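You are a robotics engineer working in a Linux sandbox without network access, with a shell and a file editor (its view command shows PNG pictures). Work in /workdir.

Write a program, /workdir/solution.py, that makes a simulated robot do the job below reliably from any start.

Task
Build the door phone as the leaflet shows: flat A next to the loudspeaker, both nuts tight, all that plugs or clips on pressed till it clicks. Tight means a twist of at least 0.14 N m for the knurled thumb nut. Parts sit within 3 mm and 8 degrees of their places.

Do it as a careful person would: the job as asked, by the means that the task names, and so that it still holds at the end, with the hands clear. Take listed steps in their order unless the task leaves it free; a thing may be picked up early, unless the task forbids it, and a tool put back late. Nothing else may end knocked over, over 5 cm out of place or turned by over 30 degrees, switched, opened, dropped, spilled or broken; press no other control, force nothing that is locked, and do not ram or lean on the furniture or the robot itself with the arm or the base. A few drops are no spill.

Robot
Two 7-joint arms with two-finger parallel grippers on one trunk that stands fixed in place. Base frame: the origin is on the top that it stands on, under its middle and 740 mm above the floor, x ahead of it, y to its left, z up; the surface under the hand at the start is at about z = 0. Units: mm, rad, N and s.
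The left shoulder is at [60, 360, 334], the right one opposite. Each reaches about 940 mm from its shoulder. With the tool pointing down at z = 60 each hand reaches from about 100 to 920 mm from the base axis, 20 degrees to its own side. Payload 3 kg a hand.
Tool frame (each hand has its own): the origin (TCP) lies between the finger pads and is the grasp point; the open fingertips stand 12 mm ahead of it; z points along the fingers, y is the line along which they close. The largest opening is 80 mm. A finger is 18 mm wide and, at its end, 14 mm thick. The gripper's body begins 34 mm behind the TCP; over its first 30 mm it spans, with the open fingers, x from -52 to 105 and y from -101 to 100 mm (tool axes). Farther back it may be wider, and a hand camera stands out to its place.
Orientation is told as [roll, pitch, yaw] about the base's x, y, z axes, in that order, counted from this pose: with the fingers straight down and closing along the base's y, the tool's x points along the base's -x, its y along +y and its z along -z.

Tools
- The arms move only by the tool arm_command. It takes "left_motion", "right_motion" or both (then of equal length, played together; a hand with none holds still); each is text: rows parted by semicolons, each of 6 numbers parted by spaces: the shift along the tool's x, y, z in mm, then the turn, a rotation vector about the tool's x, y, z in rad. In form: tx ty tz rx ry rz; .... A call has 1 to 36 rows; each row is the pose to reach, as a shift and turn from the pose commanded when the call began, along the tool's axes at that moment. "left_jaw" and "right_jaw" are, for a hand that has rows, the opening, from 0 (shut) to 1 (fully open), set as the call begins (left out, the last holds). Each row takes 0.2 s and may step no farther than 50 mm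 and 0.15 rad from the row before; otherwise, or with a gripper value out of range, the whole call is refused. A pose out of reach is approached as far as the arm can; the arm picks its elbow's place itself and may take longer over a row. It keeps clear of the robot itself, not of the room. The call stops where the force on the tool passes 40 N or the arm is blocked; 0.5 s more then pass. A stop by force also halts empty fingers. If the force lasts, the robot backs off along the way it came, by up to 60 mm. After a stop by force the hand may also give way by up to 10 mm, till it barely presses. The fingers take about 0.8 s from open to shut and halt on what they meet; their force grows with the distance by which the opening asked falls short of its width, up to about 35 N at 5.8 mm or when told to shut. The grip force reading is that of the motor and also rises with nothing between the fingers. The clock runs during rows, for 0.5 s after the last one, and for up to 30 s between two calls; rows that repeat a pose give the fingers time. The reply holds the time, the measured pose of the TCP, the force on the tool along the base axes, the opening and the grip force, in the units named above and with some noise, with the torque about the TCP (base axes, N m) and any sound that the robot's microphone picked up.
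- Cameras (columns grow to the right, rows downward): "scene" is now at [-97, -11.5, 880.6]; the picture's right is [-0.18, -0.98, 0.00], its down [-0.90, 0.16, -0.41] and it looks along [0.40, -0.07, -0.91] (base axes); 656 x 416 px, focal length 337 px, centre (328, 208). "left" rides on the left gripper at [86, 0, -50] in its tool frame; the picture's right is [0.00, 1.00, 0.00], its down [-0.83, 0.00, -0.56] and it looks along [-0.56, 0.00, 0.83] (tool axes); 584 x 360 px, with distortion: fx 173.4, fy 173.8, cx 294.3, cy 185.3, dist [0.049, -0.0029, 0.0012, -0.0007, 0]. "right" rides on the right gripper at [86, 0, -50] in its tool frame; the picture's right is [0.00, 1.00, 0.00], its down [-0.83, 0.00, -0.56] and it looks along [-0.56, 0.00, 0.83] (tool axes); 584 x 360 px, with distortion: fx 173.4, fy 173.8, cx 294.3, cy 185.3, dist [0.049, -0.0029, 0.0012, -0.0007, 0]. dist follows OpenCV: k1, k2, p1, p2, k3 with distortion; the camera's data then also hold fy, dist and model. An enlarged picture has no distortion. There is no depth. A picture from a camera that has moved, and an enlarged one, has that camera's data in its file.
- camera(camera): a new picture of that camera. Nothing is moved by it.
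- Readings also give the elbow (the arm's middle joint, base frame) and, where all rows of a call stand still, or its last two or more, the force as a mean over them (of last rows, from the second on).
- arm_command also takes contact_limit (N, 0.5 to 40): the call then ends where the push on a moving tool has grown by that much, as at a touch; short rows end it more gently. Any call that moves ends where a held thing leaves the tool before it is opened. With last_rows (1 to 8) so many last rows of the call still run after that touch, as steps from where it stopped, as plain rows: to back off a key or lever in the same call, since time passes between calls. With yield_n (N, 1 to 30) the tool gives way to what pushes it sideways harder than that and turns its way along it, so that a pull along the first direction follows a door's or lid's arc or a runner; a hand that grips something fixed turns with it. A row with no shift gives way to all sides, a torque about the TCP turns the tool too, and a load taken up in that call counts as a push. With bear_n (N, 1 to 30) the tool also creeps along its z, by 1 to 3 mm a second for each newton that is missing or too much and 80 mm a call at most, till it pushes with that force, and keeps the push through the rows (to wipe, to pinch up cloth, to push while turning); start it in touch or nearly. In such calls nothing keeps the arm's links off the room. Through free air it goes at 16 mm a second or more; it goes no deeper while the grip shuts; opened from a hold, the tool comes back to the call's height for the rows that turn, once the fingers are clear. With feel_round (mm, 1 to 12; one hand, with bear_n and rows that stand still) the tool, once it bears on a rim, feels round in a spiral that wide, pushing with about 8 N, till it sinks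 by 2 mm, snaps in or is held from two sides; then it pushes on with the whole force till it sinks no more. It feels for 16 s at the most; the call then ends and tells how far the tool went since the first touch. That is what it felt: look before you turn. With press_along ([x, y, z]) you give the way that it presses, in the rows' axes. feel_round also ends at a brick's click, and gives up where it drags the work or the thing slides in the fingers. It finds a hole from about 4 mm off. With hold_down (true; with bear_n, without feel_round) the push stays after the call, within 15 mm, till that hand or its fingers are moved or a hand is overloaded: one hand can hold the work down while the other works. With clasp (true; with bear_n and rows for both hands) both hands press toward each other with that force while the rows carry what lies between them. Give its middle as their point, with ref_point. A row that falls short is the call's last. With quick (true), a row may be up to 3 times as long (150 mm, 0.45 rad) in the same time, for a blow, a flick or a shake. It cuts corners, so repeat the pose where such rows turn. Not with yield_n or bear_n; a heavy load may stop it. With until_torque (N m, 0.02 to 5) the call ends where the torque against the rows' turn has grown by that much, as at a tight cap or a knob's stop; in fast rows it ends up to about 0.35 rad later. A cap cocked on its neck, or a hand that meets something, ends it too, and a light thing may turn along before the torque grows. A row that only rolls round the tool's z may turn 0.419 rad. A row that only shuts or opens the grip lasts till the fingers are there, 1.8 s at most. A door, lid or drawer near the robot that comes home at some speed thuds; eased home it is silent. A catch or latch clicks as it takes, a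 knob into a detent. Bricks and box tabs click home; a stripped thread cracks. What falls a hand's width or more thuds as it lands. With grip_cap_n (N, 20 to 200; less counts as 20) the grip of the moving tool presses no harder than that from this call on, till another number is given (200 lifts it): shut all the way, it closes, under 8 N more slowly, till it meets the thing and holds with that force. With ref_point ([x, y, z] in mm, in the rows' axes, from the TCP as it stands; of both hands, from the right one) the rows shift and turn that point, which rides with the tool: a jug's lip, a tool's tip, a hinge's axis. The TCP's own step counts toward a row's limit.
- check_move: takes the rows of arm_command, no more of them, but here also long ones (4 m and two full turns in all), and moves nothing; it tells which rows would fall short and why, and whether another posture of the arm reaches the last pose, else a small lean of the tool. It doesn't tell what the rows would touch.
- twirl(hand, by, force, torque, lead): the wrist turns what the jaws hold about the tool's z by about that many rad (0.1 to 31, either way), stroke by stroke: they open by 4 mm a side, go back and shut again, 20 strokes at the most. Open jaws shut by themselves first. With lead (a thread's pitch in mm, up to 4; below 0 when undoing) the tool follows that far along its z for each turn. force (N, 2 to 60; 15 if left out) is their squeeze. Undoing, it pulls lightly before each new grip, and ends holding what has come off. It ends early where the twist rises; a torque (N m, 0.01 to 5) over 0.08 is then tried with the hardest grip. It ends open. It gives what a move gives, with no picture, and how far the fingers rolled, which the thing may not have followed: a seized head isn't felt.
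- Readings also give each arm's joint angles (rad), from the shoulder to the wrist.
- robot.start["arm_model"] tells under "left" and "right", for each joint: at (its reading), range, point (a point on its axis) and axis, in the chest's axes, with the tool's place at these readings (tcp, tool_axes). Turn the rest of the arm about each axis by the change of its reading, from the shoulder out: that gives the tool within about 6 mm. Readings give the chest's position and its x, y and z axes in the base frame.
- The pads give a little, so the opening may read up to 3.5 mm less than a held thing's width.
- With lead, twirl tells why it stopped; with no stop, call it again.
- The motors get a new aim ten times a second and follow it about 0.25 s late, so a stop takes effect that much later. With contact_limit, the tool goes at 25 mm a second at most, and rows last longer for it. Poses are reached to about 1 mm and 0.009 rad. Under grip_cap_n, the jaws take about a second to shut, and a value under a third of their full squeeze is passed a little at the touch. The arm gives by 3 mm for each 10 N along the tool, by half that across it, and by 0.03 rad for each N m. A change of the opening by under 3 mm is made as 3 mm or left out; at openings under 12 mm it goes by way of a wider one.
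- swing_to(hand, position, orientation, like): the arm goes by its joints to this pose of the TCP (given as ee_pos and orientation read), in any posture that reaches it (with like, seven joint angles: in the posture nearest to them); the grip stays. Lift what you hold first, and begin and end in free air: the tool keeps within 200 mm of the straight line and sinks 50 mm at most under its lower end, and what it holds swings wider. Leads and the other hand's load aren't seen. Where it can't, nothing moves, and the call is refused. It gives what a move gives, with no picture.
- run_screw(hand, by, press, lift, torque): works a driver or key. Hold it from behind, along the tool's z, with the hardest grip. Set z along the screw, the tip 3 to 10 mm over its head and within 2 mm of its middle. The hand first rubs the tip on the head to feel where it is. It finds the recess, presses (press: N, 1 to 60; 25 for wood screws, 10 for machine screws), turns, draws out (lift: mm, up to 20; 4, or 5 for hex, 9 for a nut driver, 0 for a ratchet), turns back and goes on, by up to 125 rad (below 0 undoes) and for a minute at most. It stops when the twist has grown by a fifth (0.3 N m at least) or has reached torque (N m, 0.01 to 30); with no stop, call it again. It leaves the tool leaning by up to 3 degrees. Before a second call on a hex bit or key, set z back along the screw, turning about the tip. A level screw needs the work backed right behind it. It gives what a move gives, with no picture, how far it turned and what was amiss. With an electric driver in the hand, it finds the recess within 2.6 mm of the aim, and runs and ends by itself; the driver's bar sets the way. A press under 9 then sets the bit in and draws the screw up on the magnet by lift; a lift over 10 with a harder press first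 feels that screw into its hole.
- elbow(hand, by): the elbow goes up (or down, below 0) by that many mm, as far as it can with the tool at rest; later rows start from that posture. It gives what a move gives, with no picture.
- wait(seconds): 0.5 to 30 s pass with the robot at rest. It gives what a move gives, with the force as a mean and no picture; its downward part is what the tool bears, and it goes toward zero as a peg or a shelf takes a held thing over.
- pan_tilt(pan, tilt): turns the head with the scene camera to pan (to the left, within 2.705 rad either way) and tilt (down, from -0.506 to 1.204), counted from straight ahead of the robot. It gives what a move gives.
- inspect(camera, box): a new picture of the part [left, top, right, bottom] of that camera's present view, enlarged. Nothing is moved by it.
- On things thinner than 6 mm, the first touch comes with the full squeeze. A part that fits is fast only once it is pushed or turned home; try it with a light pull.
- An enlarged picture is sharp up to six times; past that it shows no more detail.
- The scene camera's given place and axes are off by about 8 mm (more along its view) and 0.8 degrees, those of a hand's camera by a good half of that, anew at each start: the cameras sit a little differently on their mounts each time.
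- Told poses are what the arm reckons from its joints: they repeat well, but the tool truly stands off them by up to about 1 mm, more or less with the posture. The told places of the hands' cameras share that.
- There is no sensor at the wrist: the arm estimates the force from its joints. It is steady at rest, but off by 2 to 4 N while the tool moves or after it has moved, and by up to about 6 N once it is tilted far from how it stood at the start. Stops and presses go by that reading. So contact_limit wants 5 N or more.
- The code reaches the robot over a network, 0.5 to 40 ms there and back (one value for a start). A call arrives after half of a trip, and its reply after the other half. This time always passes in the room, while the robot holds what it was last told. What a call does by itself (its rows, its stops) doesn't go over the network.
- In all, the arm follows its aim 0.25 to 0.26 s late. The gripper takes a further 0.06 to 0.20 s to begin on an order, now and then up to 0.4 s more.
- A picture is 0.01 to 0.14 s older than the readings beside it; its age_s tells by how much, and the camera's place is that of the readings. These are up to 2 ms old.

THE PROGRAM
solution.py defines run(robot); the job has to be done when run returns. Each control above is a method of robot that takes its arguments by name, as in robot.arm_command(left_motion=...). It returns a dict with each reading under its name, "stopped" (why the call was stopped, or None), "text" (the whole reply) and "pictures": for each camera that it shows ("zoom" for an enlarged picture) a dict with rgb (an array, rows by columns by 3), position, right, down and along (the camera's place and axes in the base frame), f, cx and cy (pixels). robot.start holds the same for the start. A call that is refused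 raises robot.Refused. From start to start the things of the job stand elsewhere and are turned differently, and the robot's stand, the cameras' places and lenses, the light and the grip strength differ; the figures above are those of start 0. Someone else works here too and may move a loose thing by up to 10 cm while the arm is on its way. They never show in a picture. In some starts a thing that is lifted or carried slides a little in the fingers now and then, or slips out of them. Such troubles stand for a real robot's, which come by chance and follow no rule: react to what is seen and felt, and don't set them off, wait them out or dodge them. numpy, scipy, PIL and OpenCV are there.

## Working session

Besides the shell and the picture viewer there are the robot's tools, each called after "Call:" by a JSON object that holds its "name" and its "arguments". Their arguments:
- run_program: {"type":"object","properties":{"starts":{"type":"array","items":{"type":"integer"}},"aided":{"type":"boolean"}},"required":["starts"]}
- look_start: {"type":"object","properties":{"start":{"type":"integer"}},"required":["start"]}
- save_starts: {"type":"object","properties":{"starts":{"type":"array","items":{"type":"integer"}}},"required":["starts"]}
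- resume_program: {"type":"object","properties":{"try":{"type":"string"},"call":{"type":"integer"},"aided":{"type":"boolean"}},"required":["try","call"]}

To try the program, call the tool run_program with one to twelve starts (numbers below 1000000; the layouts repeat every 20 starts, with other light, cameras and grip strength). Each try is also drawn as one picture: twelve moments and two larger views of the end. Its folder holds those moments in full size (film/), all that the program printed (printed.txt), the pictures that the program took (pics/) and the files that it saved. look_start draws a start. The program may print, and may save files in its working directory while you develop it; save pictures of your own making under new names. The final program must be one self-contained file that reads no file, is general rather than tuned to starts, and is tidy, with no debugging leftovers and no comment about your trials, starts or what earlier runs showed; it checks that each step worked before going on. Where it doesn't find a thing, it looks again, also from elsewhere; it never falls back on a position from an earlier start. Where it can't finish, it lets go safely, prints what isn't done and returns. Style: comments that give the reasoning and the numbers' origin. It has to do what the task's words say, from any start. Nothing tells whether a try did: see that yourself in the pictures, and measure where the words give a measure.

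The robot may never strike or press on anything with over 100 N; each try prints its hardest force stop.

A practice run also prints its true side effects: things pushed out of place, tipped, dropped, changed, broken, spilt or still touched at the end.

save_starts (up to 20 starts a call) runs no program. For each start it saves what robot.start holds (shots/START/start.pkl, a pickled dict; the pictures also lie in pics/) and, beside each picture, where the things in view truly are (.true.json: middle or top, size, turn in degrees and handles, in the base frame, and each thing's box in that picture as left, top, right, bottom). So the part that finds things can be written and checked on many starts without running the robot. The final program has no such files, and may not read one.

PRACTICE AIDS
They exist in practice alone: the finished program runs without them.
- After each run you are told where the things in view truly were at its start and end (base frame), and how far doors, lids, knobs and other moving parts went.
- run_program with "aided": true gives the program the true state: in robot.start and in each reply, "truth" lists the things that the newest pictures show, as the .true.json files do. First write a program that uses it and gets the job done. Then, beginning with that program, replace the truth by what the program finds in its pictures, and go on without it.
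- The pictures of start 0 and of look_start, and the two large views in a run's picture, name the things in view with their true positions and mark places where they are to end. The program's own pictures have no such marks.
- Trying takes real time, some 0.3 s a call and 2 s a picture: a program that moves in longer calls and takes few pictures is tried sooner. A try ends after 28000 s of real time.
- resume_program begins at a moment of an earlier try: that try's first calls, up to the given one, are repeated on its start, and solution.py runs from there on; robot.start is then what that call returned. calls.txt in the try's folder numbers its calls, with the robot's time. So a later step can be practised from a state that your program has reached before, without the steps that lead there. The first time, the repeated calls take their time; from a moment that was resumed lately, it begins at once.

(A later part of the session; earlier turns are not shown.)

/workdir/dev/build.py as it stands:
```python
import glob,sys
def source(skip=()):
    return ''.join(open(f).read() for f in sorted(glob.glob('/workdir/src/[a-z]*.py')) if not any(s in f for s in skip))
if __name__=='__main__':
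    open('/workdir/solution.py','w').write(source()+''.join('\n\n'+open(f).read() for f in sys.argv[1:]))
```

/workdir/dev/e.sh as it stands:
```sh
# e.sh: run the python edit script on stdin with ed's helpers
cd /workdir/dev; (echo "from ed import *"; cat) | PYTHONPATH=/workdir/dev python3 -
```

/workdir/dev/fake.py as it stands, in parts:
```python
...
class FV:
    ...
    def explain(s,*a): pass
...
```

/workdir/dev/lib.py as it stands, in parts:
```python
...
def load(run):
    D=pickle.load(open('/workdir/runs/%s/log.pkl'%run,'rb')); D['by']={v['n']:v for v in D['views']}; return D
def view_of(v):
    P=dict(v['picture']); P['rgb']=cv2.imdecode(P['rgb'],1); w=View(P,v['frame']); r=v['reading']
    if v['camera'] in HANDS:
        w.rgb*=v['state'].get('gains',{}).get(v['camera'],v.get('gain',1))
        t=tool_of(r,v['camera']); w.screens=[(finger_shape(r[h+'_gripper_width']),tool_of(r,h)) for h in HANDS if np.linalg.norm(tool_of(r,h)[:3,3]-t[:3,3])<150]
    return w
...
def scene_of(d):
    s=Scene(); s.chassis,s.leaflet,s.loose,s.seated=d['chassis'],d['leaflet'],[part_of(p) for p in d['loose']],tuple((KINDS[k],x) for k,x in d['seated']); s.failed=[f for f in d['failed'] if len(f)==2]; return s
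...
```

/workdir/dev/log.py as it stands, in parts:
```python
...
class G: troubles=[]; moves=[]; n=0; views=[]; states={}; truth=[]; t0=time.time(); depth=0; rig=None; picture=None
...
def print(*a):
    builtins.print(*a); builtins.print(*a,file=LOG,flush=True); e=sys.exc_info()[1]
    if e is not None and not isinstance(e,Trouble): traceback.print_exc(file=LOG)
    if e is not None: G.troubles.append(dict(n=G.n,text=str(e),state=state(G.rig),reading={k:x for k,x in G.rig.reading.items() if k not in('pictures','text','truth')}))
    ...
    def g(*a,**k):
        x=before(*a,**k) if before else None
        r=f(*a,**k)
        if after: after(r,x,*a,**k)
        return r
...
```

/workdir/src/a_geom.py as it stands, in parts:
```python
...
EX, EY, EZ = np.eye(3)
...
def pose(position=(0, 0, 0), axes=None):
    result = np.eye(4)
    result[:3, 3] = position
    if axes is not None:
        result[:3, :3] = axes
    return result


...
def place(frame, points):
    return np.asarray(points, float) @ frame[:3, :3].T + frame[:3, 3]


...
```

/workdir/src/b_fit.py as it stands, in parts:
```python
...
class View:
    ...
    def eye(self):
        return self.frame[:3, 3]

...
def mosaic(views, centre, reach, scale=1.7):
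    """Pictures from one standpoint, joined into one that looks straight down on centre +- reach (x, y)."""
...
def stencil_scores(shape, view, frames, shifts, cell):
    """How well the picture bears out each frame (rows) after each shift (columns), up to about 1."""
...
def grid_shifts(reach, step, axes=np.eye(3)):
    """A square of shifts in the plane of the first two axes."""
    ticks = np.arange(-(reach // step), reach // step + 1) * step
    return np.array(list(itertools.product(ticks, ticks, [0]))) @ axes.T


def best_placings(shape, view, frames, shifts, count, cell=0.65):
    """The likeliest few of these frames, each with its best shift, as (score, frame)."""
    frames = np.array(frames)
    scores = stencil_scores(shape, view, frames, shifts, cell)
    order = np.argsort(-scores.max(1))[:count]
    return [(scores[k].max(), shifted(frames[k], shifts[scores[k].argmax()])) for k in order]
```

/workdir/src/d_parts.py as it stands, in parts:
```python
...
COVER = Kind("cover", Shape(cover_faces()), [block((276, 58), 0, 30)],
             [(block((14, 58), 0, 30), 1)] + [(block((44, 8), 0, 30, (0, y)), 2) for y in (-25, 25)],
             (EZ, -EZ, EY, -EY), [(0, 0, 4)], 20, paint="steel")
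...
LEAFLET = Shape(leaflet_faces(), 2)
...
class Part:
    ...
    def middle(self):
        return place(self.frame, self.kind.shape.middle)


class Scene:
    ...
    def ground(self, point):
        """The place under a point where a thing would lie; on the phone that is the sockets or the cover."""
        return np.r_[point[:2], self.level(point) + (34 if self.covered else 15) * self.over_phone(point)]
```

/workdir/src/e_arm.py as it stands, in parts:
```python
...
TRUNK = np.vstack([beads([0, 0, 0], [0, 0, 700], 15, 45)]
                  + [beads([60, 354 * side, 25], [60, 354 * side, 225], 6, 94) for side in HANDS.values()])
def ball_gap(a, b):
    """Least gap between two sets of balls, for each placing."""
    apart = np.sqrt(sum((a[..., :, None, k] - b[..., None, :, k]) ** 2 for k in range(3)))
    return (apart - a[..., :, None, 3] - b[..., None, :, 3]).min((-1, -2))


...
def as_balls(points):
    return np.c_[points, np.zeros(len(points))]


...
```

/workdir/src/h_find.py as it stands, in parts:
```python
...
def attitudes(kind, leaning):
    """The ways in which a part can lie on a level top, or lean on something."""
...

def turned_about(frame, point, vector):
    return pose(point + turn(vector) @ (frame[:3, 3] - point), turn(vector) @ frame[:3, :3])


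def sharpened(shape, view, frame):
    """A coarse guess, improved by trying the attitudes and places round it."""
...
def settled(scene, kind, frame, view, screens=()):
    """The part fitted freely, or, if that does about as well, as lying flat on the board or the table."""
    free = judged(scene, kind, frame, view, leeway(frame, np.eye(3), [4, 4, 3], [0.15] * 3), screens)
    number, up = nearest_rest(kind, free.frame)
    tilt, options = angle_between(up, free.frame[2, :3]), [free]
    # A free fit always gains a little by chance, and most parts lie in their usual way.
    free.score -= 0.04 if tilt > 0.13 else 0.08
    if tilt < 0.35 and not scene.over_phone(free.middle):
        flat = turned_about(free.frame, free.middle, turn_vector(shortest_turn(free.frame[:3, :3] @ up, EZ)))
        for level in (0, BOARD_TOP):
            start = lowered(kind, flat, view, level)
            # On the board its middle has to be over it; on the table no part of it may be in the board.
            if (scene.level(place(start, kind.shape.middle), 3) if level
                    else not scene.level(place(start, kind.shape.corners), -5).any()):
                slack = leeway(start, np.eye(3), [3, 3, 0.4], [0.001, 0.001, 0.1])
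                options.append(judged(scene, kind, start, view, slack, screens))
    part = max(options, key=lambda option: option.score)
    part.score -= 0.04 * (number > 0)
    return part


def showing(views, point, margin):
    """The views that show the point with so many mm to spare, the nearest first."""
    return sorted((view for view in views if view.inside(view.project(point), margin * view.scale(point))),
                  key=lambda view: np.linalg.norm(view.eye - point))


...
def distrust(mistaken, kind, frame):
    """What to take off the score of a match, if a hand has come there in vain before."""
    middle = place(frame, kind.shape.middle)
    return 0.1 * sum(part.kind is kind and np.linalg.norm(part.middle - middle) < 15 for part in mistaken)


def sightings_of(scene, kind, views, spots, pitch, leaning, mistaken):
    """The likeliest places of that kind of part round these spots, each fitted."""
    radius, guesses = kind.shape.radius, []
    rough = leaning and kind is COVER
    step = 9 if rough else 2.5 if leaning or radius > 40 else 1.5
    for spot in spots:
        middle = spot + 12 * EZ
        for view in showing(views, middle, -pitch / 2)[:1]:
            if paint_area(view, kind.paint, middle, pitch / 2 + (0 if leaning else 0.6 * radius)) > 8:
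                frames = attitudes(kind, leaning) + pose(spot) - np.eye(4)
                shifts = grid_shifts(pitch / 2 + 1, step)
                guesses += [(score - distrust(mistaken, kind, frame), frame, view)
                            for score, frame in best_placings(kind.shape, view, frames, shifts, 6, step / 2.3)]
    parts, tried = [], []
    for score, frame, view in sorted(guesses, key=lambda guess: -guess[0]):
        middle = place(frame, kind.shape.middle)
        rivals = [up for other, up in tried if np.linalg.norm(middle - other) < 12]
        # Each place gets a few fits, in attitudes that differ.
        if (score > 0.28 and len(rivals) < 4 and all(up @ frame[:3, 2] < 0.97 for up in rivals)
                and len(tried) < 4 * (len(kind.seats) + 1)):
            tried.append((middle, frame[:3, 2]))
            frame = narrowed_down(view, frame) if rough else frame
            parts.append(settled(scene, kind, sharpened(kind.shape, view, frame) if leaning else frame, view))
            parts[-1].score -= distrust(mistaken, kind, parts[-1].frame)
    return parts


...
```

View /workdir/v/a.png

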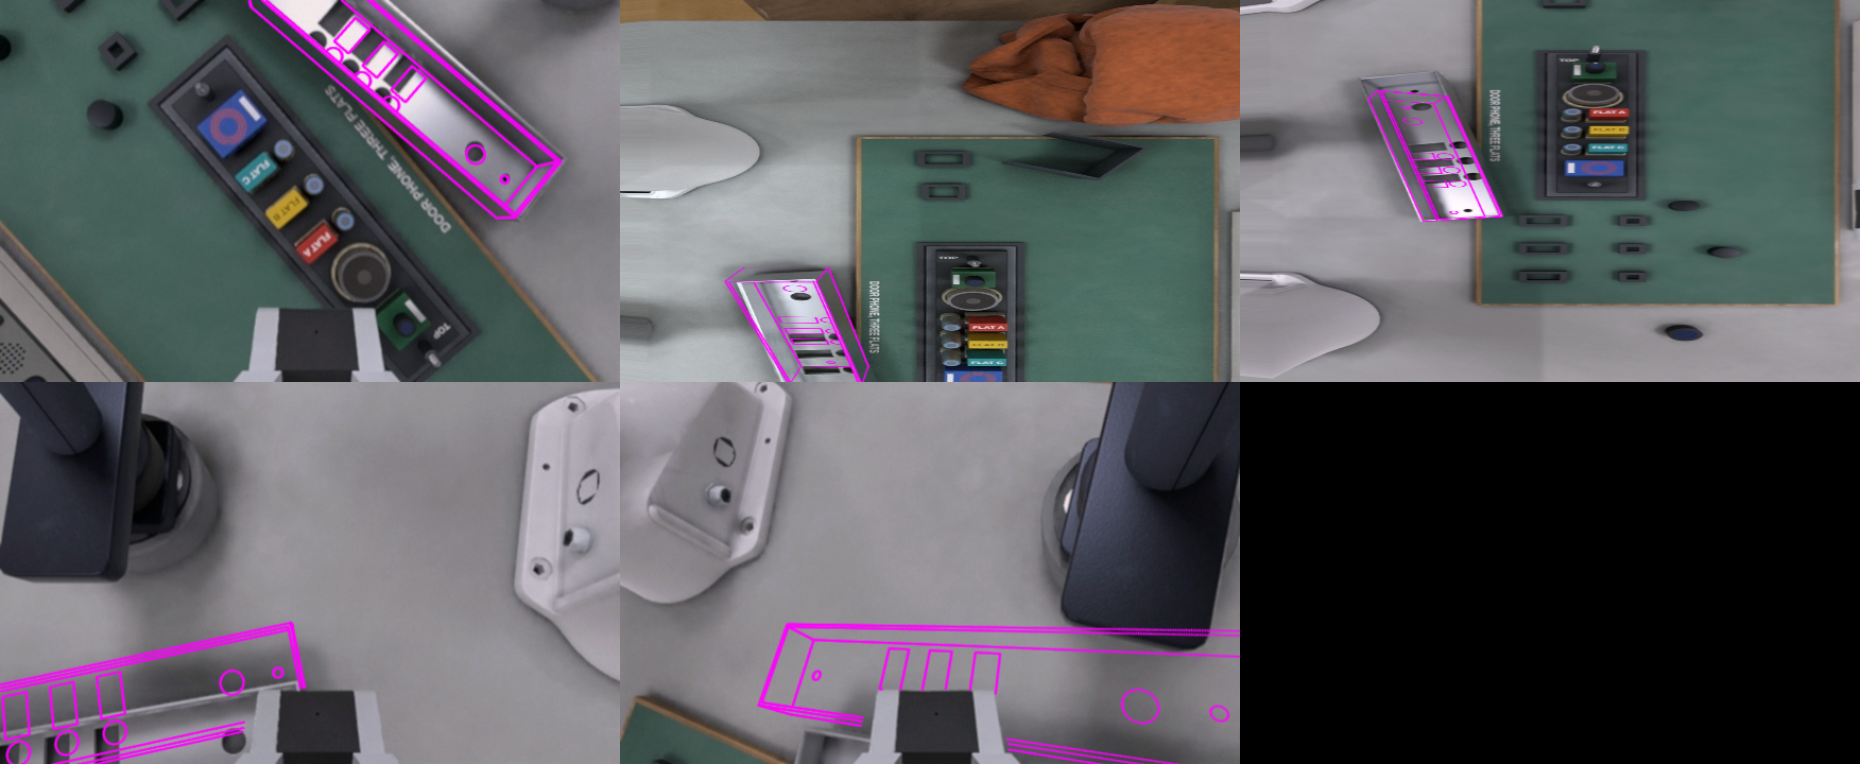

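```bash
cd /workdir/dev && cat > t53.py <<'EOF'
from lib import *
def views_of(run,a,b):
    D=load(run); tiles=[]; W=[]
    for v in D['views']:
        if not a<=v['n']<=b or v['state']['held']: continue
        if v['half']==140: W.append((v['n'],view_of(v),scene_of(v['state']),v['point'],(130,130),v['truth']))
        if v['half']==122:
            tiles.append(v)
            if len(tiles)==6:
                sc=scene_of(v['state']); m=np.mean([t['point'] for t in tiles],0)+[5,0,0]
                W.append((v['n'],mosaic([view_of(t) for t in tiles],m,(235,390)),sc,place(sc.chassis,[0,23,0]),(200,580),sum((t['truth'] for t in tiles),[]))); tiles=[]
    return W
if __name__=='__main__':
  for n,w,sc,centre,reach,truth in views_of('045_start133',451,480):
    tr=[x for x in truth if 'cover' in x['name']]; print(n,tr and (tr[0]['centre'],tr[0]['tilt'],tr[0]['yaw']))
    w.explain([(LEAFLET,sc.leaflet)]+w.screens)
    spots=[sc.ground(s) for s in centre+grid_shifts(max(reach),36) if (np.abs(s-centre)[:2]<=reach).all() and ball_gap(as_balls([s]),TRUNK)>5]
    A=attitudes(COVER,False)
    for k,rest in enumerate(COVER.rests):
        t=time.time(); F=A[A[:,2,:3]@rest>.9]; G=[]
        for s in spots:
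            if showing([w],s+12*EZ,-18): G+=best_placings(COVER.shape,w,F+pose(s)-np.eye(4),grid_shifts(19,2.5),2,2.5/2.3)
        G.sort(key=lambda g:-g[0]); t=time.time()-t
        for sc_,f in G[:4]:
            p=settled(sc,COVER,f,w); q=settled(sc,COVER,sharpened(COVER.shape,w,f),w)
            print('  rest',k,'%.2f'%sc_,place(f,COVER.shape.middle).round(),'yaw %d'%np.degrees(np.arctan2(f[1,0],f[0,0])),'-> %.2f %.2f'%(p.score,q.score),q.middle.round(),'%.1fs'%t)
EOF
OPENBLAS_NUM_THREADS=1 python3 t53.py
```

```text
456 ([177.0, -19.0, 21.0], 173, -80.0)
  rest 0 0.48 [156.  73.  15.] yaw 99 -> 0.30 0.29 [158.  72.  12.] 0.9s
  rest 0 0.46 [164.  37.  15.] yaw 99 -> 0.25 0.26 [165.  40.  16.] 0.9s
  rest 0 0.45 [156.  75.  15.] yaw -80 -> 0.21 0.19 [159.  75.  16.] 0.9s
  rest 0 0.44 [176.  62.  15.] yaw 88 -> 0.28 0.20 [179.  61.  14.] 0.9s
  rest 1 0.49 [159.  63.  15.] yaw 99 -> 0.23 0.22 [162.  63.  18.] 0.8s
  rest 1 0.49 [161.  59.  15.] yaw -80 -> 0.26 0.26 [163.  60.  18.] 0.8s
  rest 1 0.48 [159.  63.  15.] yaw 101 -> 0.27 0.23 [161.  63.  16.] 0.8s
  rest 1 0.47 [164.  59.  15.] yaw -82 -> 0.23 0.18 [163.  55.  15.] 0.8s
  rest 2 0.53 [186. 121.  29.] yaw -91 -> 0.28 0.29 [187. 122.  29.] 0.8s
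  rest 2 0.53 [215. 119.  38.] yaw 114 -> 0.31 0.31 [217. 120.  38.] 0.8s
  rest 2 0.53 [212. 114.  38.] yaw 116 -> 0.31 0.31 [213. 117.  38.] 0.8s
  rest 2 0.52 [174.  18.  29.] yaw -80 -> 0.21 0.20 [175.  16.  29.] 0.8s
  rest 3 0.52 [171.  37.  29.] yaw 99 -> 0.21 0.21 [171.  39.  29.] 0.7s
  rest 3 0.51 [174.  18.  29.] yaw 99 -> 0.21 0.19 [175.  16.  29.] 0.7s
  rest 3 0.50 [274.  63.  53.] yaw -88 -> 0.17 0.30 [275.  58.  53.] 0.7s
  rest 3 0.49 [186. 106.  29.] yaw 88 -> 0.27 0.29 [187. 106.  29.] 0.7s
468 ([177.0, -19.0, 21.0], 173, -80.0)
  rest 0 0.53 [181. 576.  15.] yaw 0 -> 0.32 0.32 [183. 577.  15.] 2.6s
  rest 0 0.53 [171. 576.  15.] yaw 180 -> 0.31 0.31 [170. 577.  15.] 2.6s
  rest 0 0.48 [138. 576.  15.] yaw 0 -> 0.27 0.27 [136. 577.  15.] 2.6s
  rest 0 0.48 [179.  52.  15.] yaw 91 -> 0.32 0.32 [179.  54.  15.] 2.6s
  rest 1 0.54 [184. 579.  15.] yaw 0 -> 0.28 0.28 [183. 577.  15.] 2.8s
  rest 1 0.52 [176.  86.  15.] yaw 91 -> 0.24 0.29 [179.  87.  15.] 2.8s
  rest 1 0.51 [176.  86.  15.] yaw 88 -> 0.25 0.29 [179.  87.  15.] 2.8s
  rest 1 0.51 [174. 576.  15.] yaw 180 -> 0.27 0.26 [176. 577.  15.] 2.8s
  rest 2 0.70 [192. 296.  29.] yaw -91 -> 0.25 0.26 [191. 298.  29.] 2.4s
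  rest 2 0.69 [192. 302.  29.] yaw -91 -> 0.27 0.26 [191. 300.  29.] 2.4s
  rest 2 0.65 [190. 265.  29.] yaw 91 -> 0.28 0.28 [189. 264.  29.] 2.4s
  rest 2 0.64 [190. 266.  29.] yaw 91 -> 0.28 0.28 [189. 264.  29.] 2.4s
  rest 3 0.61 [190. 157.  29.] yaw -91 -> 0.30 0.30 [189. 159.  29.] 2.6s
  rest 3 0.60 [190. 193.  29.] yaw 91 -> 0.22 0.23 [191. 193.  29.] 2.6s
  rest 3 0.60 [190. 224.  29.] yaw -88 -> 0.30 0.30 [191. 219.  29.] 2.6s
  rest 3 0.60 [190. 262.  29.] yaw 91 -> 0.25 0.28 [189. 262.  29.] 2.6s
476 ([177.0, -19.0, 21.0], 173, -80.0)
  rest 0 0.47 [184. -43.  15.] yaw 97 -> 0.21 0.30 [181. -44.  17.] 2.8s
  rest 0 0.47 [179. -43.  15.] yaw 99 -> 0.26 0.26 [178. -42.  13.] 2.8s
  rest 0 0.46 [186. -72.  15.] yaw 99 -> 0.24 0.26 [186. -71.  14.] 2.8s
  rest 0 0.46 [174.  -5.  15.] yaw 99 -> 0.25 0.23 [175.  -6.  19.] 2.8s
  rest 1 0.56 [176. -17.  15.] yaw -80 -> 0.47 0.55 [177. -19.  22.] 2.4s
  rest 1 0.52 [176. -20.  15.] yaw 99 -> 0.37 0.42 [177. -19.  21.] 2.4s
  rest 1 0.51 [184. -67.  15.] yaw 99 -> 0.33 0.31 [182. -64.  13.] 2.4s
  rest 1 0.50 [179. -36.  15.] yaw 99 -> 0.19 0.29 [176. -32.  12.] 2.4s
  rest 2 0.67 [192.  91.  29.] yaw 93 -> 0.22 0.26 [193.  91.  28.] 2.5s
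  rest 2 0.66 [192.  75.  29.] yaw 93 -> 0.23 0.28 [192.  73.  29.] 2.5s
  rest 2 0.63 [190.  91.  29.] yaw 91 -> 0.25 0.26 [193.  89.  29.] 2.5s
  rest 2 0.63 [190. -20.  38.] yaw 99 -> 0.45 0.22 [189. -23.  38.] 2.5s
  rest 3 0.63 [190. -22.  38.] yaw -80 -> 0.23 0.49 [188. -16.  39.] 2.4s
  rest 3 0.59 [187. 122.  29.] yaw -91 -> 0.29 0.29 [186. 124.  29.] 2.4s
  rest 3 0.59 [187.  98.  29.] yaw -91 -> 0.28 0.32 [189.  95.  29.] 2.4s
  rest 3 0.59 [190.  75.  29.] yaw 88 -> 0.31 0.35 [193.  75.  29.] 2.4s
```

```bash
cd /workdir && bash dev/e.sh <<'EOF'
sub('src/b_fit.py',
('''def best_placings(shape, view, frames, shifts, count, cell=0.65):
    """The likeliest few of these frames, each with its best shift, as (score, frame)."""
    frames = np.array(frames)
    scores = stencil_scores(shape, view, frames, shifts, cell)
''','''def best_placings(shape, view, frames, shifts, count, cell=0.65, handicaps=0):
    """The likeliest few of these frames, each with its best shift, as (score, frame)."""
    frames = np.array(frames)
    scores = stencil_scores(shape, view, frames, shifts, cell) - np.reshape(handicaps, (-1, 1))
'''))
sub('src/h_find.py',
('''def turned_about(frame, point, vector):''','''def edgewise(kind, frames):
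    """From 0 to 1: is this the cover on its side? Then it shows little but long lines, as the board's edge does."""
    return (kind is COVER) * frames[..., 2, 1] ** 4


def turned_about(frame, point, vector):'''),
('''    part.score -= 0.04 * (number > 0)
''','''    part.score -= 0.04 * (number > 0) + 0.1 * edgewise(kind, part.frame)
'''),
('''                shifts = grid_shifts(pitch / 2 + 1, step)
                guesses += [(score - distrust(mistaken, kind, frame), frame, view)
                            for score, frame in best_placings(kind.shape, view, frames, shifts, 6, step / 2.3)]
''','''                placings = best_placings(kind.shape, view, frames, grid_shifts(pitch / 2 + 1, step), 6, step / 2.3,
                                         0.2 * edgewise(kind, frames))
                guesses += [(score - distrust(mistaken, kind, frame), frame, view) for score, frame in placings]
'''))
EOF
cd dev; export OPENBLAS_NUM_THREADS=1; (python3 t34.py 045_start133 451 520 > /tmp/a.txt 2>&1; cp ../v/a.png ../v/b.png) & (sleep 1; python3 t34.py 045_start127 628 660 > /tmp/b.txt 2>&1); wait; cat /tmp/a.txt; echo; cat /tmp/b.txt
```

```text
456 round 0.39 [171.  13.  20.] tilt 174 yaw -80 true ([177.0, -19.0, 21.0], 173, -80.0) 9s
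468 survey left 0.32 [183. 577.  15.] tilt 0 yaw 0 true ([177.0, -19.0, 21.0], 173, -80.0) 19s
476 survey right 0.47 [176. -17.  11.] tilt 174 yaw -80 true ([177.0, -19.0, 21.0], 173, -80.0) 22s
482 round 0.23 [-54. 134.  15.] tilt 0 yaw -89 true ([177.0, -19.0, 21.0], 173, -80.0) 7s
484 round 0.25 [  10. -247.   19.] tilt 49 yaw -149 true ([177.0, -19.0, 21.0], 173, -80.0) 6s
486 round 0.24 [-58. 153.  15.] tilt 0 yaw -93 true ([177.0, -19.0, 21.0], 173, -80.0) 6s
488 round 0.28 [  50. -261.   13.] tilt 139 yaw -166 true ([177.0, -19.0, 21.0], 173, -80.0) 6s
490 round 0.39 [ 627. -368.   72.] tilt 118 yaw -81 true ([177.0, -19.0, 21.0], 173, -80.0) 7s
492 close 0.40 [ 674. -403.   38.] tilt 125 yaw 98 true ([177.0, -19.0, 21.0], 173, -80.0) 1s
494 round 0.38 [ 632. -355.   77.] tilt 64 yaw 84 true ([177.0, -19.0, 21.0], 173, -80.0) 6s
496 close 0.37 [ 653. -385.   71.] tilt 124 yaw -82 true ([177.0, -19.0, 21.0], 173, -80.0) 1s
498 round 0.41 [ 631. -388.   72.] tilt 116 yaw -83 true ([177.0, -19.0, 21.0], 173, -80.0) 5s
500 close 0.31 [ 689. -407.   18.] tilt 125 yaw 99 true ([177.0, -19.0, 21.0], 173, -80.0) 1s
502 round 0.38 [ 620. -327.   94.] tilt 63 yaw 82 true ([177.0, -19.0, 21.0], 173, -80.0) 6s
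510 survey left 0.26 [197. 263.   6.] tilt 160 yaw 90 true ([177.0, -19.0, 21.0], 173, -80.0) 19s
518 survey right 0.37 [ 427. -499.   66.] tilt 127 yaw 13 true ([177.0, -19.0, 21.0], 173, -80.0) 19s

633 round 0.63 [438.  94.  24.] tilt 179 yaw -85 true ([438.0, 95.0, 24.0], 180, -86.0) 4s
637 close 0.71 [438.  94.  24.] tilt 179 yaw -85 true ([438.0, 95.0, 24.0], 180, -86.0) 2s
643 close 0.64 [439.  94.  24.] tilt 179 yaw -85 true ([438.0, 95.0, 24.0], 180, -86.0) 1s
646 round 0.71 [439.  94.  24.] tilt 179 yaw -85 true ([438.0, 95.0, 24.0], 180, -86.0) 3s
651 close 0.66 [438.  94.  24.] tilt 179 yaw -85 true ([438.0, 95.0, 24.0], 180, -86.0) 0s
654 close 0.45 [440.  78.  24.] tilt 179 yaw 94 true ([438.0, 95.0, 24.0], 180, -86.0) 2s
659 close 0.54 [441.  62.  24.] tilt 179 yaw -85 true ([438.0, 95.0, 24.0], 180, -86.0) 1s
```

```bash
cd /workdir/dev; export OPENBLAS_NUM_THREADS=1; for r in 043_start114 044_start124; do echo $r; grep -n -i "cover" ../runs/$r/log.txt | head -20; done
```

```text
043_start114
171: 445  603 == take cover (879s)
176: 457  619 == seat_part cover (899s)
180:cover: the cover slipped out of the fingers
182: 464  626 == take cover (913s)
187:cover: the cover doesn't sit in the fingers as it should
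188: 481  648 == seat_part cover (939s)
192:cover: the cover slipped out of the fingers
194: 503  664 survey: missing ['cover'] low []
196: 522  740 survey: missing [] low [('cover', 0.31)]
197: 522  740 == take cover (1095s)
199:cover: the cover isn't where it seemed to be
201: 545  785 survey: missing ['cover'] low []
203: 564  846 survey: missing [] low [('cover', 0.32)]
204: 564  846 == take cover (1242s)
206:cover: the cover isn't where it seemed to be
208: 587  888 survey: missing ['cover'] low []
210: 608  957 survey: missing ['cover'] low []
211:cover: the cover can't be found
213: 623  982 survey: missing ['cover'] low []
215: 642 1045 survey: missing [] low [('cover', 0.3)]
044_start124
1:   0    0 PLAN drops {'name plate A3': 8, 'cover9': 2}
157: 393  541 == take cover (843s)
162: 406  556 == seat_part cover (862s)
165: 409  557 DROP cover [440. -70.  97.]
166:cover: the cover slipped out of the fingers
168: 430  576 survey: missing [] low [('cover', 0.36)]
169: 430  576 == take cover (923s)
171:cover: the cover isn't where it seemed to be
174: 450  620 == take cover (973s)
179: 464  648 == seat_part cover (1002s)
```

```bash
cd /workdir/dev; export OPENBLAS_NUM_THREADS=1; (python3 t34.py 045_start129 488 505 > /tmp/a.txt 2>&1; python3 t34.py 045_start132 552 570 >> /tmp/a.txt 2>&1) & (python3 t34.py 045_start134 550 570 > /tmp/b.txt 2>&1); wait; cat /tmp/a.txt; echo; cat /tmp/b.txt; cat ../src/i_plan.py
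```

```text
493 round 0.64 [433.  86.  24.] tilt 179 yaw -89 true ([433.0, 86.0, 24.0], 180, -89.0) 4s
505 survey left 0.73 [434.  86.  24.] tilt 179 yaw -89 true ([433.0, 86.0, 24.0], 180, -89.0) 11s
557 round 0.61 [444.  68.  24.] tilt 179 yaw -82 true ([444.0, 69.0, 24.0], 180, -83.0) 4s
569 survey left 0.73 [444.  69.  25.] tilt 179 yaw -82 true ([444.0, 69.0, 24.0], 180, -83.0) 12s

555 round 0.55 [441.  78.  25.] tilt 177 yaw -71 true ([441.0, 79.0, 26.0], 177, -72.0) 9s
567 survey left 0.63 [440.  79.  28.] tilt 177 yaw -71 true ([441.0, 79.0, 26.0], 177, -72.0) 22s


# ---------------------------------------------------------------------------
# Planning: how to take a part so that it can go where it belongs
# ---------------------------------------------------------------------------

SPINS = np.array([pose(axes=axes) for axes in about(2, np.arange(24) * np.pi / 12)])
STEEPEST = np.radians(50)  # lean of the hand; beyond it the gripper's body comes down on the table
LEAST_GAP = 1.2  # mm; the arm and the pictures are good to about 1 mm together
LET_GO = 4.0  # mm by which the jaws open to let go; smaller changes aren't made exactly
NO_WAY = np.inf, None


@functools.lru_cache(maxsize=None)
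def holds(kind):
    """The ways to hold a part, as arrays: the tool in the part's frame, the width, and how poor the hold is.

    A round part's holds may be spun about its axis; they are listed once.
    """
    tools, widths, costs = [], [], []
    sides, depths = np.array(list(itertools.product((0, -3, 3, -6, 6, -8, 8, -10, 10, -11.5, 11.5),
                                                    (6, 7, 8, 8.5, 9.5, 11, 12.5, 14.5, 17, 24)))).T
    for number, ((frame, size, is_round), axis) in enumerate(kind.grips):
        half, by_wall = np.divide(size, 2), is_round and axis == 1
        # A round wall needs 2.5 mm of pad on either side of the line that it touches.
        half[0] = 2.5 if by_wall else half[0]
        face = np.array(list(itertools.product(*([0] if k == axis else np.arange(0.25 - extent, extent, 0.5)
                                                 for k, extent in enumerate(half)))))
        if is_round and not by_wall:
            face = face[np.hypot(face[:, 0], face[:, 1]) < half[0]]
        for closing in np.eye(3)[axis] * ([[1]] if by_wall and not kind.symmetry else [[1], [-1]]):
            for angle in np.arange(1 if is_round and not by_wall else 24) * np.pi / 12:
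                axes = frame_along(turn(closing * angle) @ np.eye(3)[axis - 1], closing)
                x, _, z = (face @ axes).T
                tips = z.min() + depths
                touched = (np.abs(x - sides[:, None]) < 9) & (z < tips[:, None]) & (z > tips[:, None] - 18)
                area = touched.sum(1) / 4
                if by_wall:
                    lines = touched.reshape(len(tips), 10, -1).sum(2) / 2
                    area = np.where(lines.min(1) >= 3, 7 * lines.mean(1), 0)
                for k in np.flatnonzero(area >= 40):
                    tools.append(frame @ pose(axes @ [sides[k], 0, tips[k] - FINGERTIP], axes))
                    widths.append(size[axis])
                    costs.append(3 * shortfall(area[k], 100 if by_wall else 160) + 0.04 * abs(sides[k]) + 0.15 * number)
    tools, widths, costs = np.array(tools), np.array(widths, float), np.array(costs)
    # The fingers may touch nothing of the part but the faces that they take, nor on their way there.
    own, deeper = Blocks(kind.blocks), tools @ pose(EZ)
    free = ((own.gap(placed_balls(deeper, finger_balls(widths + 1)), 2) > 0.4)
            & (own.gap(placed_balls(deeper, GRIPPER_BODY), 2) > 1))
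    for back in (0, 15, 30):
        free &= own.gap(placed_balls(tools @ pose(-back * EZ), finger_balls(widths + 12)), 2) > 1
    return tools[free], widths[free], costs[free]


@functools.lru_cache(maxsize=None)
def outline(kind):
    """Points on a part's edges, and every 20 mm within it, so that no other part fits between them."""
    corners, edges = kind.shape.corners, kind.shape.points
    grid = as_balls(list(itertools.product(*(np.linspace(low, high, int(high - low) // 20 + 2)
                                             for low, high in zip(corners.min(0), corners.max(0))))))
    return np.vstack([as_balls(edges[::len(edges) // 40]), grid[Blocks(kind.blocks).gaps(grid) < 0.5]])


def lean(tools):
    return np.arccos(np.clip(-tools[..., 2, 2], -1, 1))


def spins(kind):
    return SPINS if kind.symmetry == 0 else SPINS[:1]


def spun_toward(kind, frame, direction):
    """A round part's frame, spun so that its x comes nearest to that direction."""
    x, y, _ = direction @ frame[:3, :3]
    return frame @ pose(axes=about(2, np.arctan2(y, x))) if kind.symmetry == 0 else frame


def cheapest(costs, finish, patience=400, floor=0.1):
    """The best (total, result) of finish(k) -> (more cost, result), tried in the order of the costs.

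    floor is about the least that finish adds.
    """
    best = NO_WAY
    for k in np.argsort(costs)[:patience]:
        if costs[k] >= best[0] - floor:
            break
        more, result = finish(k)
        best = min(best, (costs[k] + more, result), key=lambda option: option[0])
    return best


def remembered(method):
    """Keeps a planner's answers, for poses that agree to a few millimetres and degrees."""
    @functools.wraps(method)
    def lookup(self, *arguments):
        key = (method, *(tuple(np.round(a[:3] * [9, 9, 9, 0.07] + 0.13).ravel()) if isinstance(a, np.ndarray) else a
                         for a in arguments))
        if key not in self.answers:
            self.answers[key] = method(self, *arguments)
        return self.answers[key]
    return lookup


@dataclass
class Pick:
    """A way to take a part. tool and hold are the hand's pose in the part's frame, before and after the jaws shut.

    spin is the turn of a round part's frame about its axis that they go with.
    """

    hand: str
    spin: np.ndarray
    tool: np.ndarray
    hold: np.ndarray
    width: float
    opening: float


class Planner:
    """Weighs the ways to get one part to one seat. A cost of 1 is a noticeable drawback."""

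    def __init__(self, rig, part, seat):
        self.rig, self.scene, self.part, self.kind, self.seat = rig, rig.scene, part, part.kind, seat
        self.room = Blocks(self.scene.blocks(without=part))
        self.answers = {}

    @remembered
    def reach(self, hand, tool):
        """The cost of swinging to above a pose and coming down to it."""
        way_down = np.linspace(raised(tool, SWING_HEIGHT), tool, 6)[:-1]
        if self.room.gap(placed_balls(way_down, GRIPPER_BODY), 5).min() < 3:
            return np.inf
        return line_cost(hand, way_down[0], tool, self.room, parked_balls(OTHER[hand]))[0]

    def crowding(self, tools, openings, least=LEAST_GAP):
        """The cost of how near the gripper comes to things, for many poses at once."""
        gaps = self.room.gap(placed_balls(tools, GRIPPER_BODY), 10) - 2
        for opening in openings:
            near = gaps >= least
            if near.any():
                fingers = finger_balls(np.broadcast_to(opening, len(tools))[near])
                gaps[near] = np.minimum(gaps[near], self.room.gap(placed_balls(tools[near], fingers), 5))
        return np.where(gaps >= least, 1.5 * shortfall(gaps, 4.5), np.inf)

    def placing(self, hand, hold, width, frames, costs=0.0):
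        """(cost, the tool's pose) for the best of these frames to put the part in."""
        tools = frames @ hold
        costs = costs + self.setbacks(hand, tools) + np.where(lean(tools) < STEEPEST, 3 * lean(tools) ** 2, np.inf)
        upright = np.isfinite(costs)
        if upright.any():
            # The margin is there for the error of a grip; a hold that has been measured needs less.
            least = LEAST_GAP / 3 if hold is self.part.hold else LEAST_GAP
            costs[upright] += self.crowding(tools[upright], (width, width + LET_GO), least)
        return cheapest(costs, lambda k: (self.reach(hand, tools[k]), tools[k]), 60)

    def seating(self, hand, hold, width, frame=None):
        # A nut is turned about the tool's own axis.
        if self.kind is NUT and (lean(hold) > 0.06 or np.hypot(*hold[:2, 3]) > 1.5):
            return NO_WAY
        frames = self.scene.seat_frame(self.seat) @ spins(self.kind) if frame is None else frame[None]
        return self.placing(hand, hold, width, frames)

    def clutter(self):
        """All that stands on the table and the board."""
        return Blocks([b for b in self.scene.blocks(without=self.part)[1:] if b[1][:2] != BOARD_SIZE])

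    def places(self, up):
        """Frames in which the part is on the board with that direction up, and costs for little room and odd turns."""
        frames, costs = [], []
        for yaw in np.arange(8) * np.pi / 4:
            flat = grounded(self.kind, turn(EZ * yaw) @ shortest_turn(up, EZ))
            # Best is the turn that it has in the phone; a part that lies is best taken with its top away from the robot.
            askew = angle_between(flat[:3, 1 if up[2] else 2], EY)
            for x, y in itertools.product(np.arange(-300, 301, 30), (-62, 30, 70, 100, 130)):
                frames.append(self.scene.chassis @ shifted(flat, [x, y, 0]))
                costs.append(0.6 * askew + abs(x) / 400)
        frames = np.array(frames)
        outlines = placed_balls(frames, outline(self.kind))
        gaps = self.clutter.gap(outlines)
        free = self.scene.level(outlines[..., :3]).all(1) & (gaps > 6)
        # Where it lies now it has just proved awkward.
        stays = np.linalg.norm(frames[:, :2, 3] - self.part.frame[:2, 3], axis=1) < 40
        return frames[free], (costs + 3 * shortfall(gaps, 45) + stays)[free]

    def free_places(self):
        """The places in which the part would lie still; its usual way of lying is preferred."""
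        found = [(self.places(up), 3 * (number > 0)) for number, up in rests_of(self.kind)]
        return (np.concatenate([frames for (frames, _), _ in found]),
                np.concatenate([costs + odd for (_, costs), odd in found]))

    def setting_down(self, hand, hold, width):
        frames, costs = self.free_places
        frames = frames @ inverse(spun_toward(self.kind, np.eye(4), -hold[:3, 2]))
        best = np.argsort(costs + 3 * lean(frames @ hold) ** 2 + 99 * (lean(frames @ hold) > STEEPEST))[:150]
        return self.placing(hand, hold, width, frames[best], costs[best])

    def standing_up(self, hand, hold, width):
        """The last resort: the part is put on the board as it hangs in an upright hand, though it may then fall over."""
        frames, costs = self.places(-hold[:3, 2])
        frames[:, 2, 3] += np.maximum(BOARD_TOP + FINGERTIP + 3 - (frames @ hold)[:, 2, 3], 0)
        return self.placing(hand, hold, width, frames, costs)

    @remembered
    def awkwardness(self, frame):
        """The cost of taking the part if it lay there; 10 if it can't be taken."""
        costs, options = self.picks(frame)
        tools = [frame @ spin @ tool for _, spin, tool, _ in options]
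        return min(10, *(cheapest(costs, lambda k: (self.reach(hand, tools[k]), None), 300)[0] for hand in HANDS))

    def shoves(self, way):
        """Poses with the shut fingers just behind the part or just over it, to move it that way: costs and tools."""
        part, costs, tools = self.part, [], []
        own = Blocks(placed_blocks(part.frame, self.kind.blocks))
        low, high = np.percentile(place(part.frame, self.kind.shape.corners)[:, 2], [0, 100])
        ray = part.middle - np.outer(np.arange(150), way)
        rim = ray[np.flatnonzero(own.gaps(as_balls(ray)) < 1).max(initial=0)]
        tilts = [0 * EZ] + [turn(EZ * k * np.pi / 2) @ way * angle for k in range(4) for angle in (0.25, 0.5, 0.8)]
        # The lower it is pushed, the less it tips.
        heights = [height for height in (3, 8, 13) if height < high - low - 8] + [high - low - 5]
        for tilt, k in itertools.product(tilts, range(4)):
            axes = turn(tilt) @ turn(EZ * k * np.pi / 2) @ frame_along(-EZ, way)
            for back, height in itertools.product(np.arange(10, 25, 2), heights):
                tools.append(pose(np.r_[(rim - back * way)[:2], low + height] - FINGERTIP * axes[:, 2], axes))
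                costs.append(height / 12 + np.linalg.norm(tilt))
        # Dragged by its top, it needs no room behind it, but follows the fingers for only about half of the way.
        for k, ahead, aside in itertools.product(range(4), (6, 14, 20), (0, -7, 7)):
            spot = rim + ahead * way + aside * np.cross(EZ, way)
            tools.append(pose([*spot[:2], high + FINGERTIP + 3], about(2, k * np.pi / 2) @ frame_along(-EZ, way)))
            costs.append(2.5 + (ahead + abs(aside)) / 12)
        costs, tools = np.array(costs), np.array(tools)
        gaps = own.gap(placed_balls(tools, finger_balls(0)), 6)
        good = (gaps > 1.5) & (gaps < 4.5) & (own.gap(placed_balls(tools, GRIPPER_BODY), 6) > 5)
        return costs[good], tools[good]

    def shoving(self):
        """(cost, (hand, tool, shift)) for sliding the part to a roomier place with the shut fingers."""
        part, all_costs, moves = self.part, [], []
        points = placed_balls(part.frame, outline(self.kind))
        for way in about(2, np.arange(16) * np.pi / 8) @ EX:
            costs, tools = self.shoves(way)
            for shift in np.outer((25, 50, 80), way):
                # Lifted by 3 mm, the part is clear of what it lies on. Nearer a column, it would be out of all reach.
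                path = points + as_balls(np.outer([0.3, 0.6, 1], shift) + 3 * EZ)[:, None]
                to_trunk = ball_gap(np.array([points, *path]), TRUNK)
                if not len(tools) or self.room.gap(path).min() < 0.5 or to_trunk.min() < min(to_trunk[0] - 2, 60):
                    break
                for share in (0, 0.5, 1):
                    costs = costs + self.crowding(tools + pose(share * shift) - np.eye(4), (0,)) / 3
                costs, tools = costs[np.isfinite(costs)], tools[np.isfinite(costs)]
                ending = (3 * shortfall(self.clutter.gap(path[-1]), 45) + 3 * shortfall(to_trunk[-1], 100)
                          + np.linalg.norm(part.middle + shift - self.scene.chassis[:3, 3]) / 100)
                for hand in HANDS:
                    all_costs += list(costs + ending + self.setbacks(hand, tools))
                    moves += [(hand, tool, shift) for tool in tools]

        def finish(k):
            hand, tool, shift = moves[k]
            cost = max(self.reach(hand, tool), self.reach(hand, shifted(tool, shift)))
            return cost + (self.awkwardness(shifted(part.frame, shift)) if cost < np.inf else 0), moves[k]

        return cheapest(np.array(all_costs), finish, len(moves), 1.0)

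    @functools.lru_cache(maxsize=2)
    def seatable(self, hand):
        """Straight holds that this hand can seat the part with: tools, widths and costs."""
        tools, widths, costs = holds(self.kind)
        straight = np.flatnonzero((lean(tools) < 0.1) & (np.abs(tools[:, :2, 3]).max(1) < 7))
        costs = np.array([costs[k] + self.seating(hand, tools[k], widths[k])[0] for k in straight])
        good, turns = straight[np.isfinite(costs)], spins(self.kind)[::3]
        return ((turns[:, None] @ tools[good]).reshape(-1, 4, 4), np.tile(widths[good], len(turns)),
                np.tile(costs[np.isfinite(costs)], len(turns)))

    @remembered
    def meeting(self, giver, offset):
        """(cost, the giver's pose) for a hand-over; offset is the taker's pose in the giver's frame."""
        # Both hands come from above and from their own sides, as far as the angle between them lets them.
        apart = unit(EZ - offset[:3, 2])
        below = unit(EZ + offset[:3, 2] + 0.01 * unit(np.cross(apart, EX + 0.3 * EY)))
        own, across = frame_along(below, apart), frame_along(-EZ, -HANDS[giver] * EY)
        options = [(0.8 * np.abs(turns).sum() + z / 200, pose(place(self.scene.chassis, [x, 30, z]),
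                    turn(EZ * turns[0]) @ turn(EY * turns[1]) @ turn(EX * turns[2]) @ across @ own.T))
                   for turns in itertools.product((0, -0.5, 0.5), (0, -0.5, 0.5, -1.2, 1.2), (0, -0.3, 0.3))
                   for x in (-90, 0, 90) for z in (150, 240)]
        costs, tools = map(np.array, zip(*options))
        return cheapest(costs + self.setbacks(giver, tools),
                        lambda k: (self.pair_cost(giver, tools[k], tools[k] @ offset), tools[k]), 90, 1.0)

    def pair_cost(self, giver, giving, taking):
        tools = np.array([giving, backed_off(giving, HOVER), taking, backed_off(taking, HOVER)])
        if self.room.gap(placed_balls(tools, np.vstack([GRIPPER_BODY, [0, 0, 0, self.kind.shape.radius]]))).min() < 30:
            return np.inf
        first, joints = line_cost(giver, *tools[:2], self.room, parked_balls(OTHER[giver]))
        if first == np.inf:
            return first
        # The grippers are checked against each other more finely; here only the arm behind the giver counts.
        arm = obstacle(giver, joints)[:-len(GRIPPER_BODY) - 2]
        return first + line_cost(OTHER[giver], tools[3], tools[2], self.room, arm)[0]

    def takers(self, giver, hold, width):
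        """The other hand's holds that leave the giver room: costs, picks, and the taker's poses in the giver's frame."""
        taker, least = OTHER[giver], 1.0 if hold is self.part.hold else 2.0
        tools, widths, costs = self.seatable(taker)
        offsets, gaps = inverse(hold) @ tools, np.full(len(tools), np.inf)
        fingers = Blocks(finger_blocks(width) + finger_blocks(width + 2 * LET_GO))
        # Fingers against fingers, the taker's body against the giver's fingers, and all of it against the giver's body.
        for gap in (lambda k: fingers.gap(placed_balls(offsets[k], finger_balls(widths[k])), 6),
                    lambda k: fingers.gap(placed_balls(offsets[k], finger_balls(widths[k] + 10)), 6),
                    lambda k: fingers.gap(placed_balls(offsets[k], GRIPPER_BODY)) - 8,
                    lambda k: ball_gap(placed_balls(offsets[k], finger_balls(widths[k] + 10)[:, ::8]), GRIPPER_BODY) - 8,
                    lambda k: ball_gap(placed_balls(offsets[k], GRIPPER_BODY), GRIPPER_BODY) - 8):
            left = np.flatnonzero(gaps >= least)
            if len(left):
                gaps[left] = np.minimum(gaps[left], gap(left))
        picks = [Pick(taker, np.eye(4), tool, tool, width, width + 10) for tool, width in zip(tools, widths)]
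        return costs + np.where(gaps >= least, 2 * shortfall(gaps, 5), np.inf), picks, offsets

    def handing(self, giver, hold, width):
        """(cost, the giver's pose) for passing the part to the other hand."""
        costs, _, offsets = self.takers(giver, hold, width)
        return cheapest(costs, lambda k: self.meeting(giver, offsets[k]), 10, 2.2)

    def taking(self, giver, hold, width, giving):
        """(cost, the other hand's pick) with the giver at that pose."""
        costs, picks, offsets = self.takers(giver, hold, width)
        return cheapest(costs, lambda k: (self.pair_cost(giver, giving, giving @ offsets[k]), picks[k]), 40)

    def picks(self, frame):
        """Every way to take the part if it lies so, the arms aside: costs and (hold's number, spin, tool, opening)."""
        kind = self.kind
        tools, widths, costs = holds(kind)
        # Spun so that a round part that lies has holds that close level.
        up = EZ if abs(frame[2, 2]) < 0.99 else self.scene.chassis[:3, 0]
        turns = inverse(frame) @ spun_toward(kind, frame, up) @ spins(kind)
        spin, index = np.nonzero(lean(frame @ turns[:, None] @ tools) < STEEPEST)
        frames, widths = frame @ turns[spin], widths[index]
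        costs = costs[index] + 2 * lean(frames @ tools[index]) ** 2
        all_costs, options = [], []
        # The jaws square a part that they meet up to 10 degrees askew, which may gain room beside the leaflet.
        askew = [(side * roll, 9, drawback) for roll, drawback in ((0.09, 1), (0.17, 4)) for side in (-1, 1)]
        for roll, spare, drawback in [(0, 12, 0), (0, 7, 0.3), (0, 4.5, 0.9)] + askew:
            rolled, openings = tools[index] @ pose(axes=turn(EX * roll)), np.minimum(widths + spare, FULL_OPENING)
            for batch in np.array_split(np.arange(len(index)), len(index) // 400 + 1):
                if len(batch):
                    crowding = self.crowding(frames[batch] @ rolled[batch], (openings[batch], widths[batch]))
                    for k, cost in zip(batch[np.isfinite(crowding)], crowding[np.isfinite(crowding)]):
                        all_costs.append(costs[k] + cost + drawback)
                        options.append((index[k], turns[spin[k]], rolled[k], openings[k]))
        return np.array(all_costs), options

    def setbacks(self, hand, tools):
        """The cost of being like poses that failed: within about 25 mm and 25 degrees, the more so with the same hand."""
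        return sum((1 + (hand == other)) * np.exp(-(((tools - failed)[:, :3] / [0.6, 0.6, 0.6, 25]) ** 2).sum((1, 2)))
                   for other, failed in self.scene.failed)

    @remembered
    def onward(self, way, hand, index):
        """The cost of going on in that way with one of the listed holds."""
        tools, widths, _ = holds(self.kind)
        return way(hand, tools[index], widths[index])[0]

    def pick(self, only_to_move=False):
        """The best pick: one that can be seated at once, else one to hand over, else one to put it elsewhere."""
        self.room = Blocks(self.scene.blocks(without=self.part))
        costs, options = self.picks(self.part.frame)
        if not options:
            return None
        listed, widths, _ = holds(self.kind)
        tools = self.part.frame @ np.array([spin @ tool for _, spin, tool, _ in options])
        # A hand that is there already saves a swing, the more so if it needn't turn.
        near = {hand: np.linalg.norm(self.rig.tool(hand)[:3, 3] - self.part.middle) < 220 for hand in HANDS}
        turns = {hand: np.linalg.norm(tools[:, :3, :3] - self.rig.tool(hand)[:3, :3], axis=(1, 2)) for hand in HANDS}
        costs = np.concatenate([costs + (0.15 * turns[hand] if near[hand] else 0.6) + self.setbacks(hand, tools)
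                                for hand in HANDS])
        best = NO_WAY
        ways = (self.seating, 0, 0.2), (self.handing, 1, 3.5), (self.setting_down, 8, 0.6), (self.standing_up, 30, 0.6)
        for way, extra, floor in ways[2:3] if only_to_move else ways:
            def finish(k):
                hand, (index, spin, tool, opening) = list(HANDS)[k // len(options)], options[k % len(options)]
                # Holds from above are seated, holds from the side or from below handed over.
                if way == (self.seating if lean(listed[index]) > STEEPEST else self.handing):
                    return NO_WAY
                cost = self.reach(hand, tools[k % len(options)])
                cost += self.onward(way, hand, index) if cost < np.inf else 0
                return cost, Pick(hand, spin, tool, listed[index], widths[index], opening)
            if best[0] > extra + floor:
                best = min(best, cheapest(costs + extra, finish, len(costs), floor), key=lambda option: option[0])
        return best[1]
```

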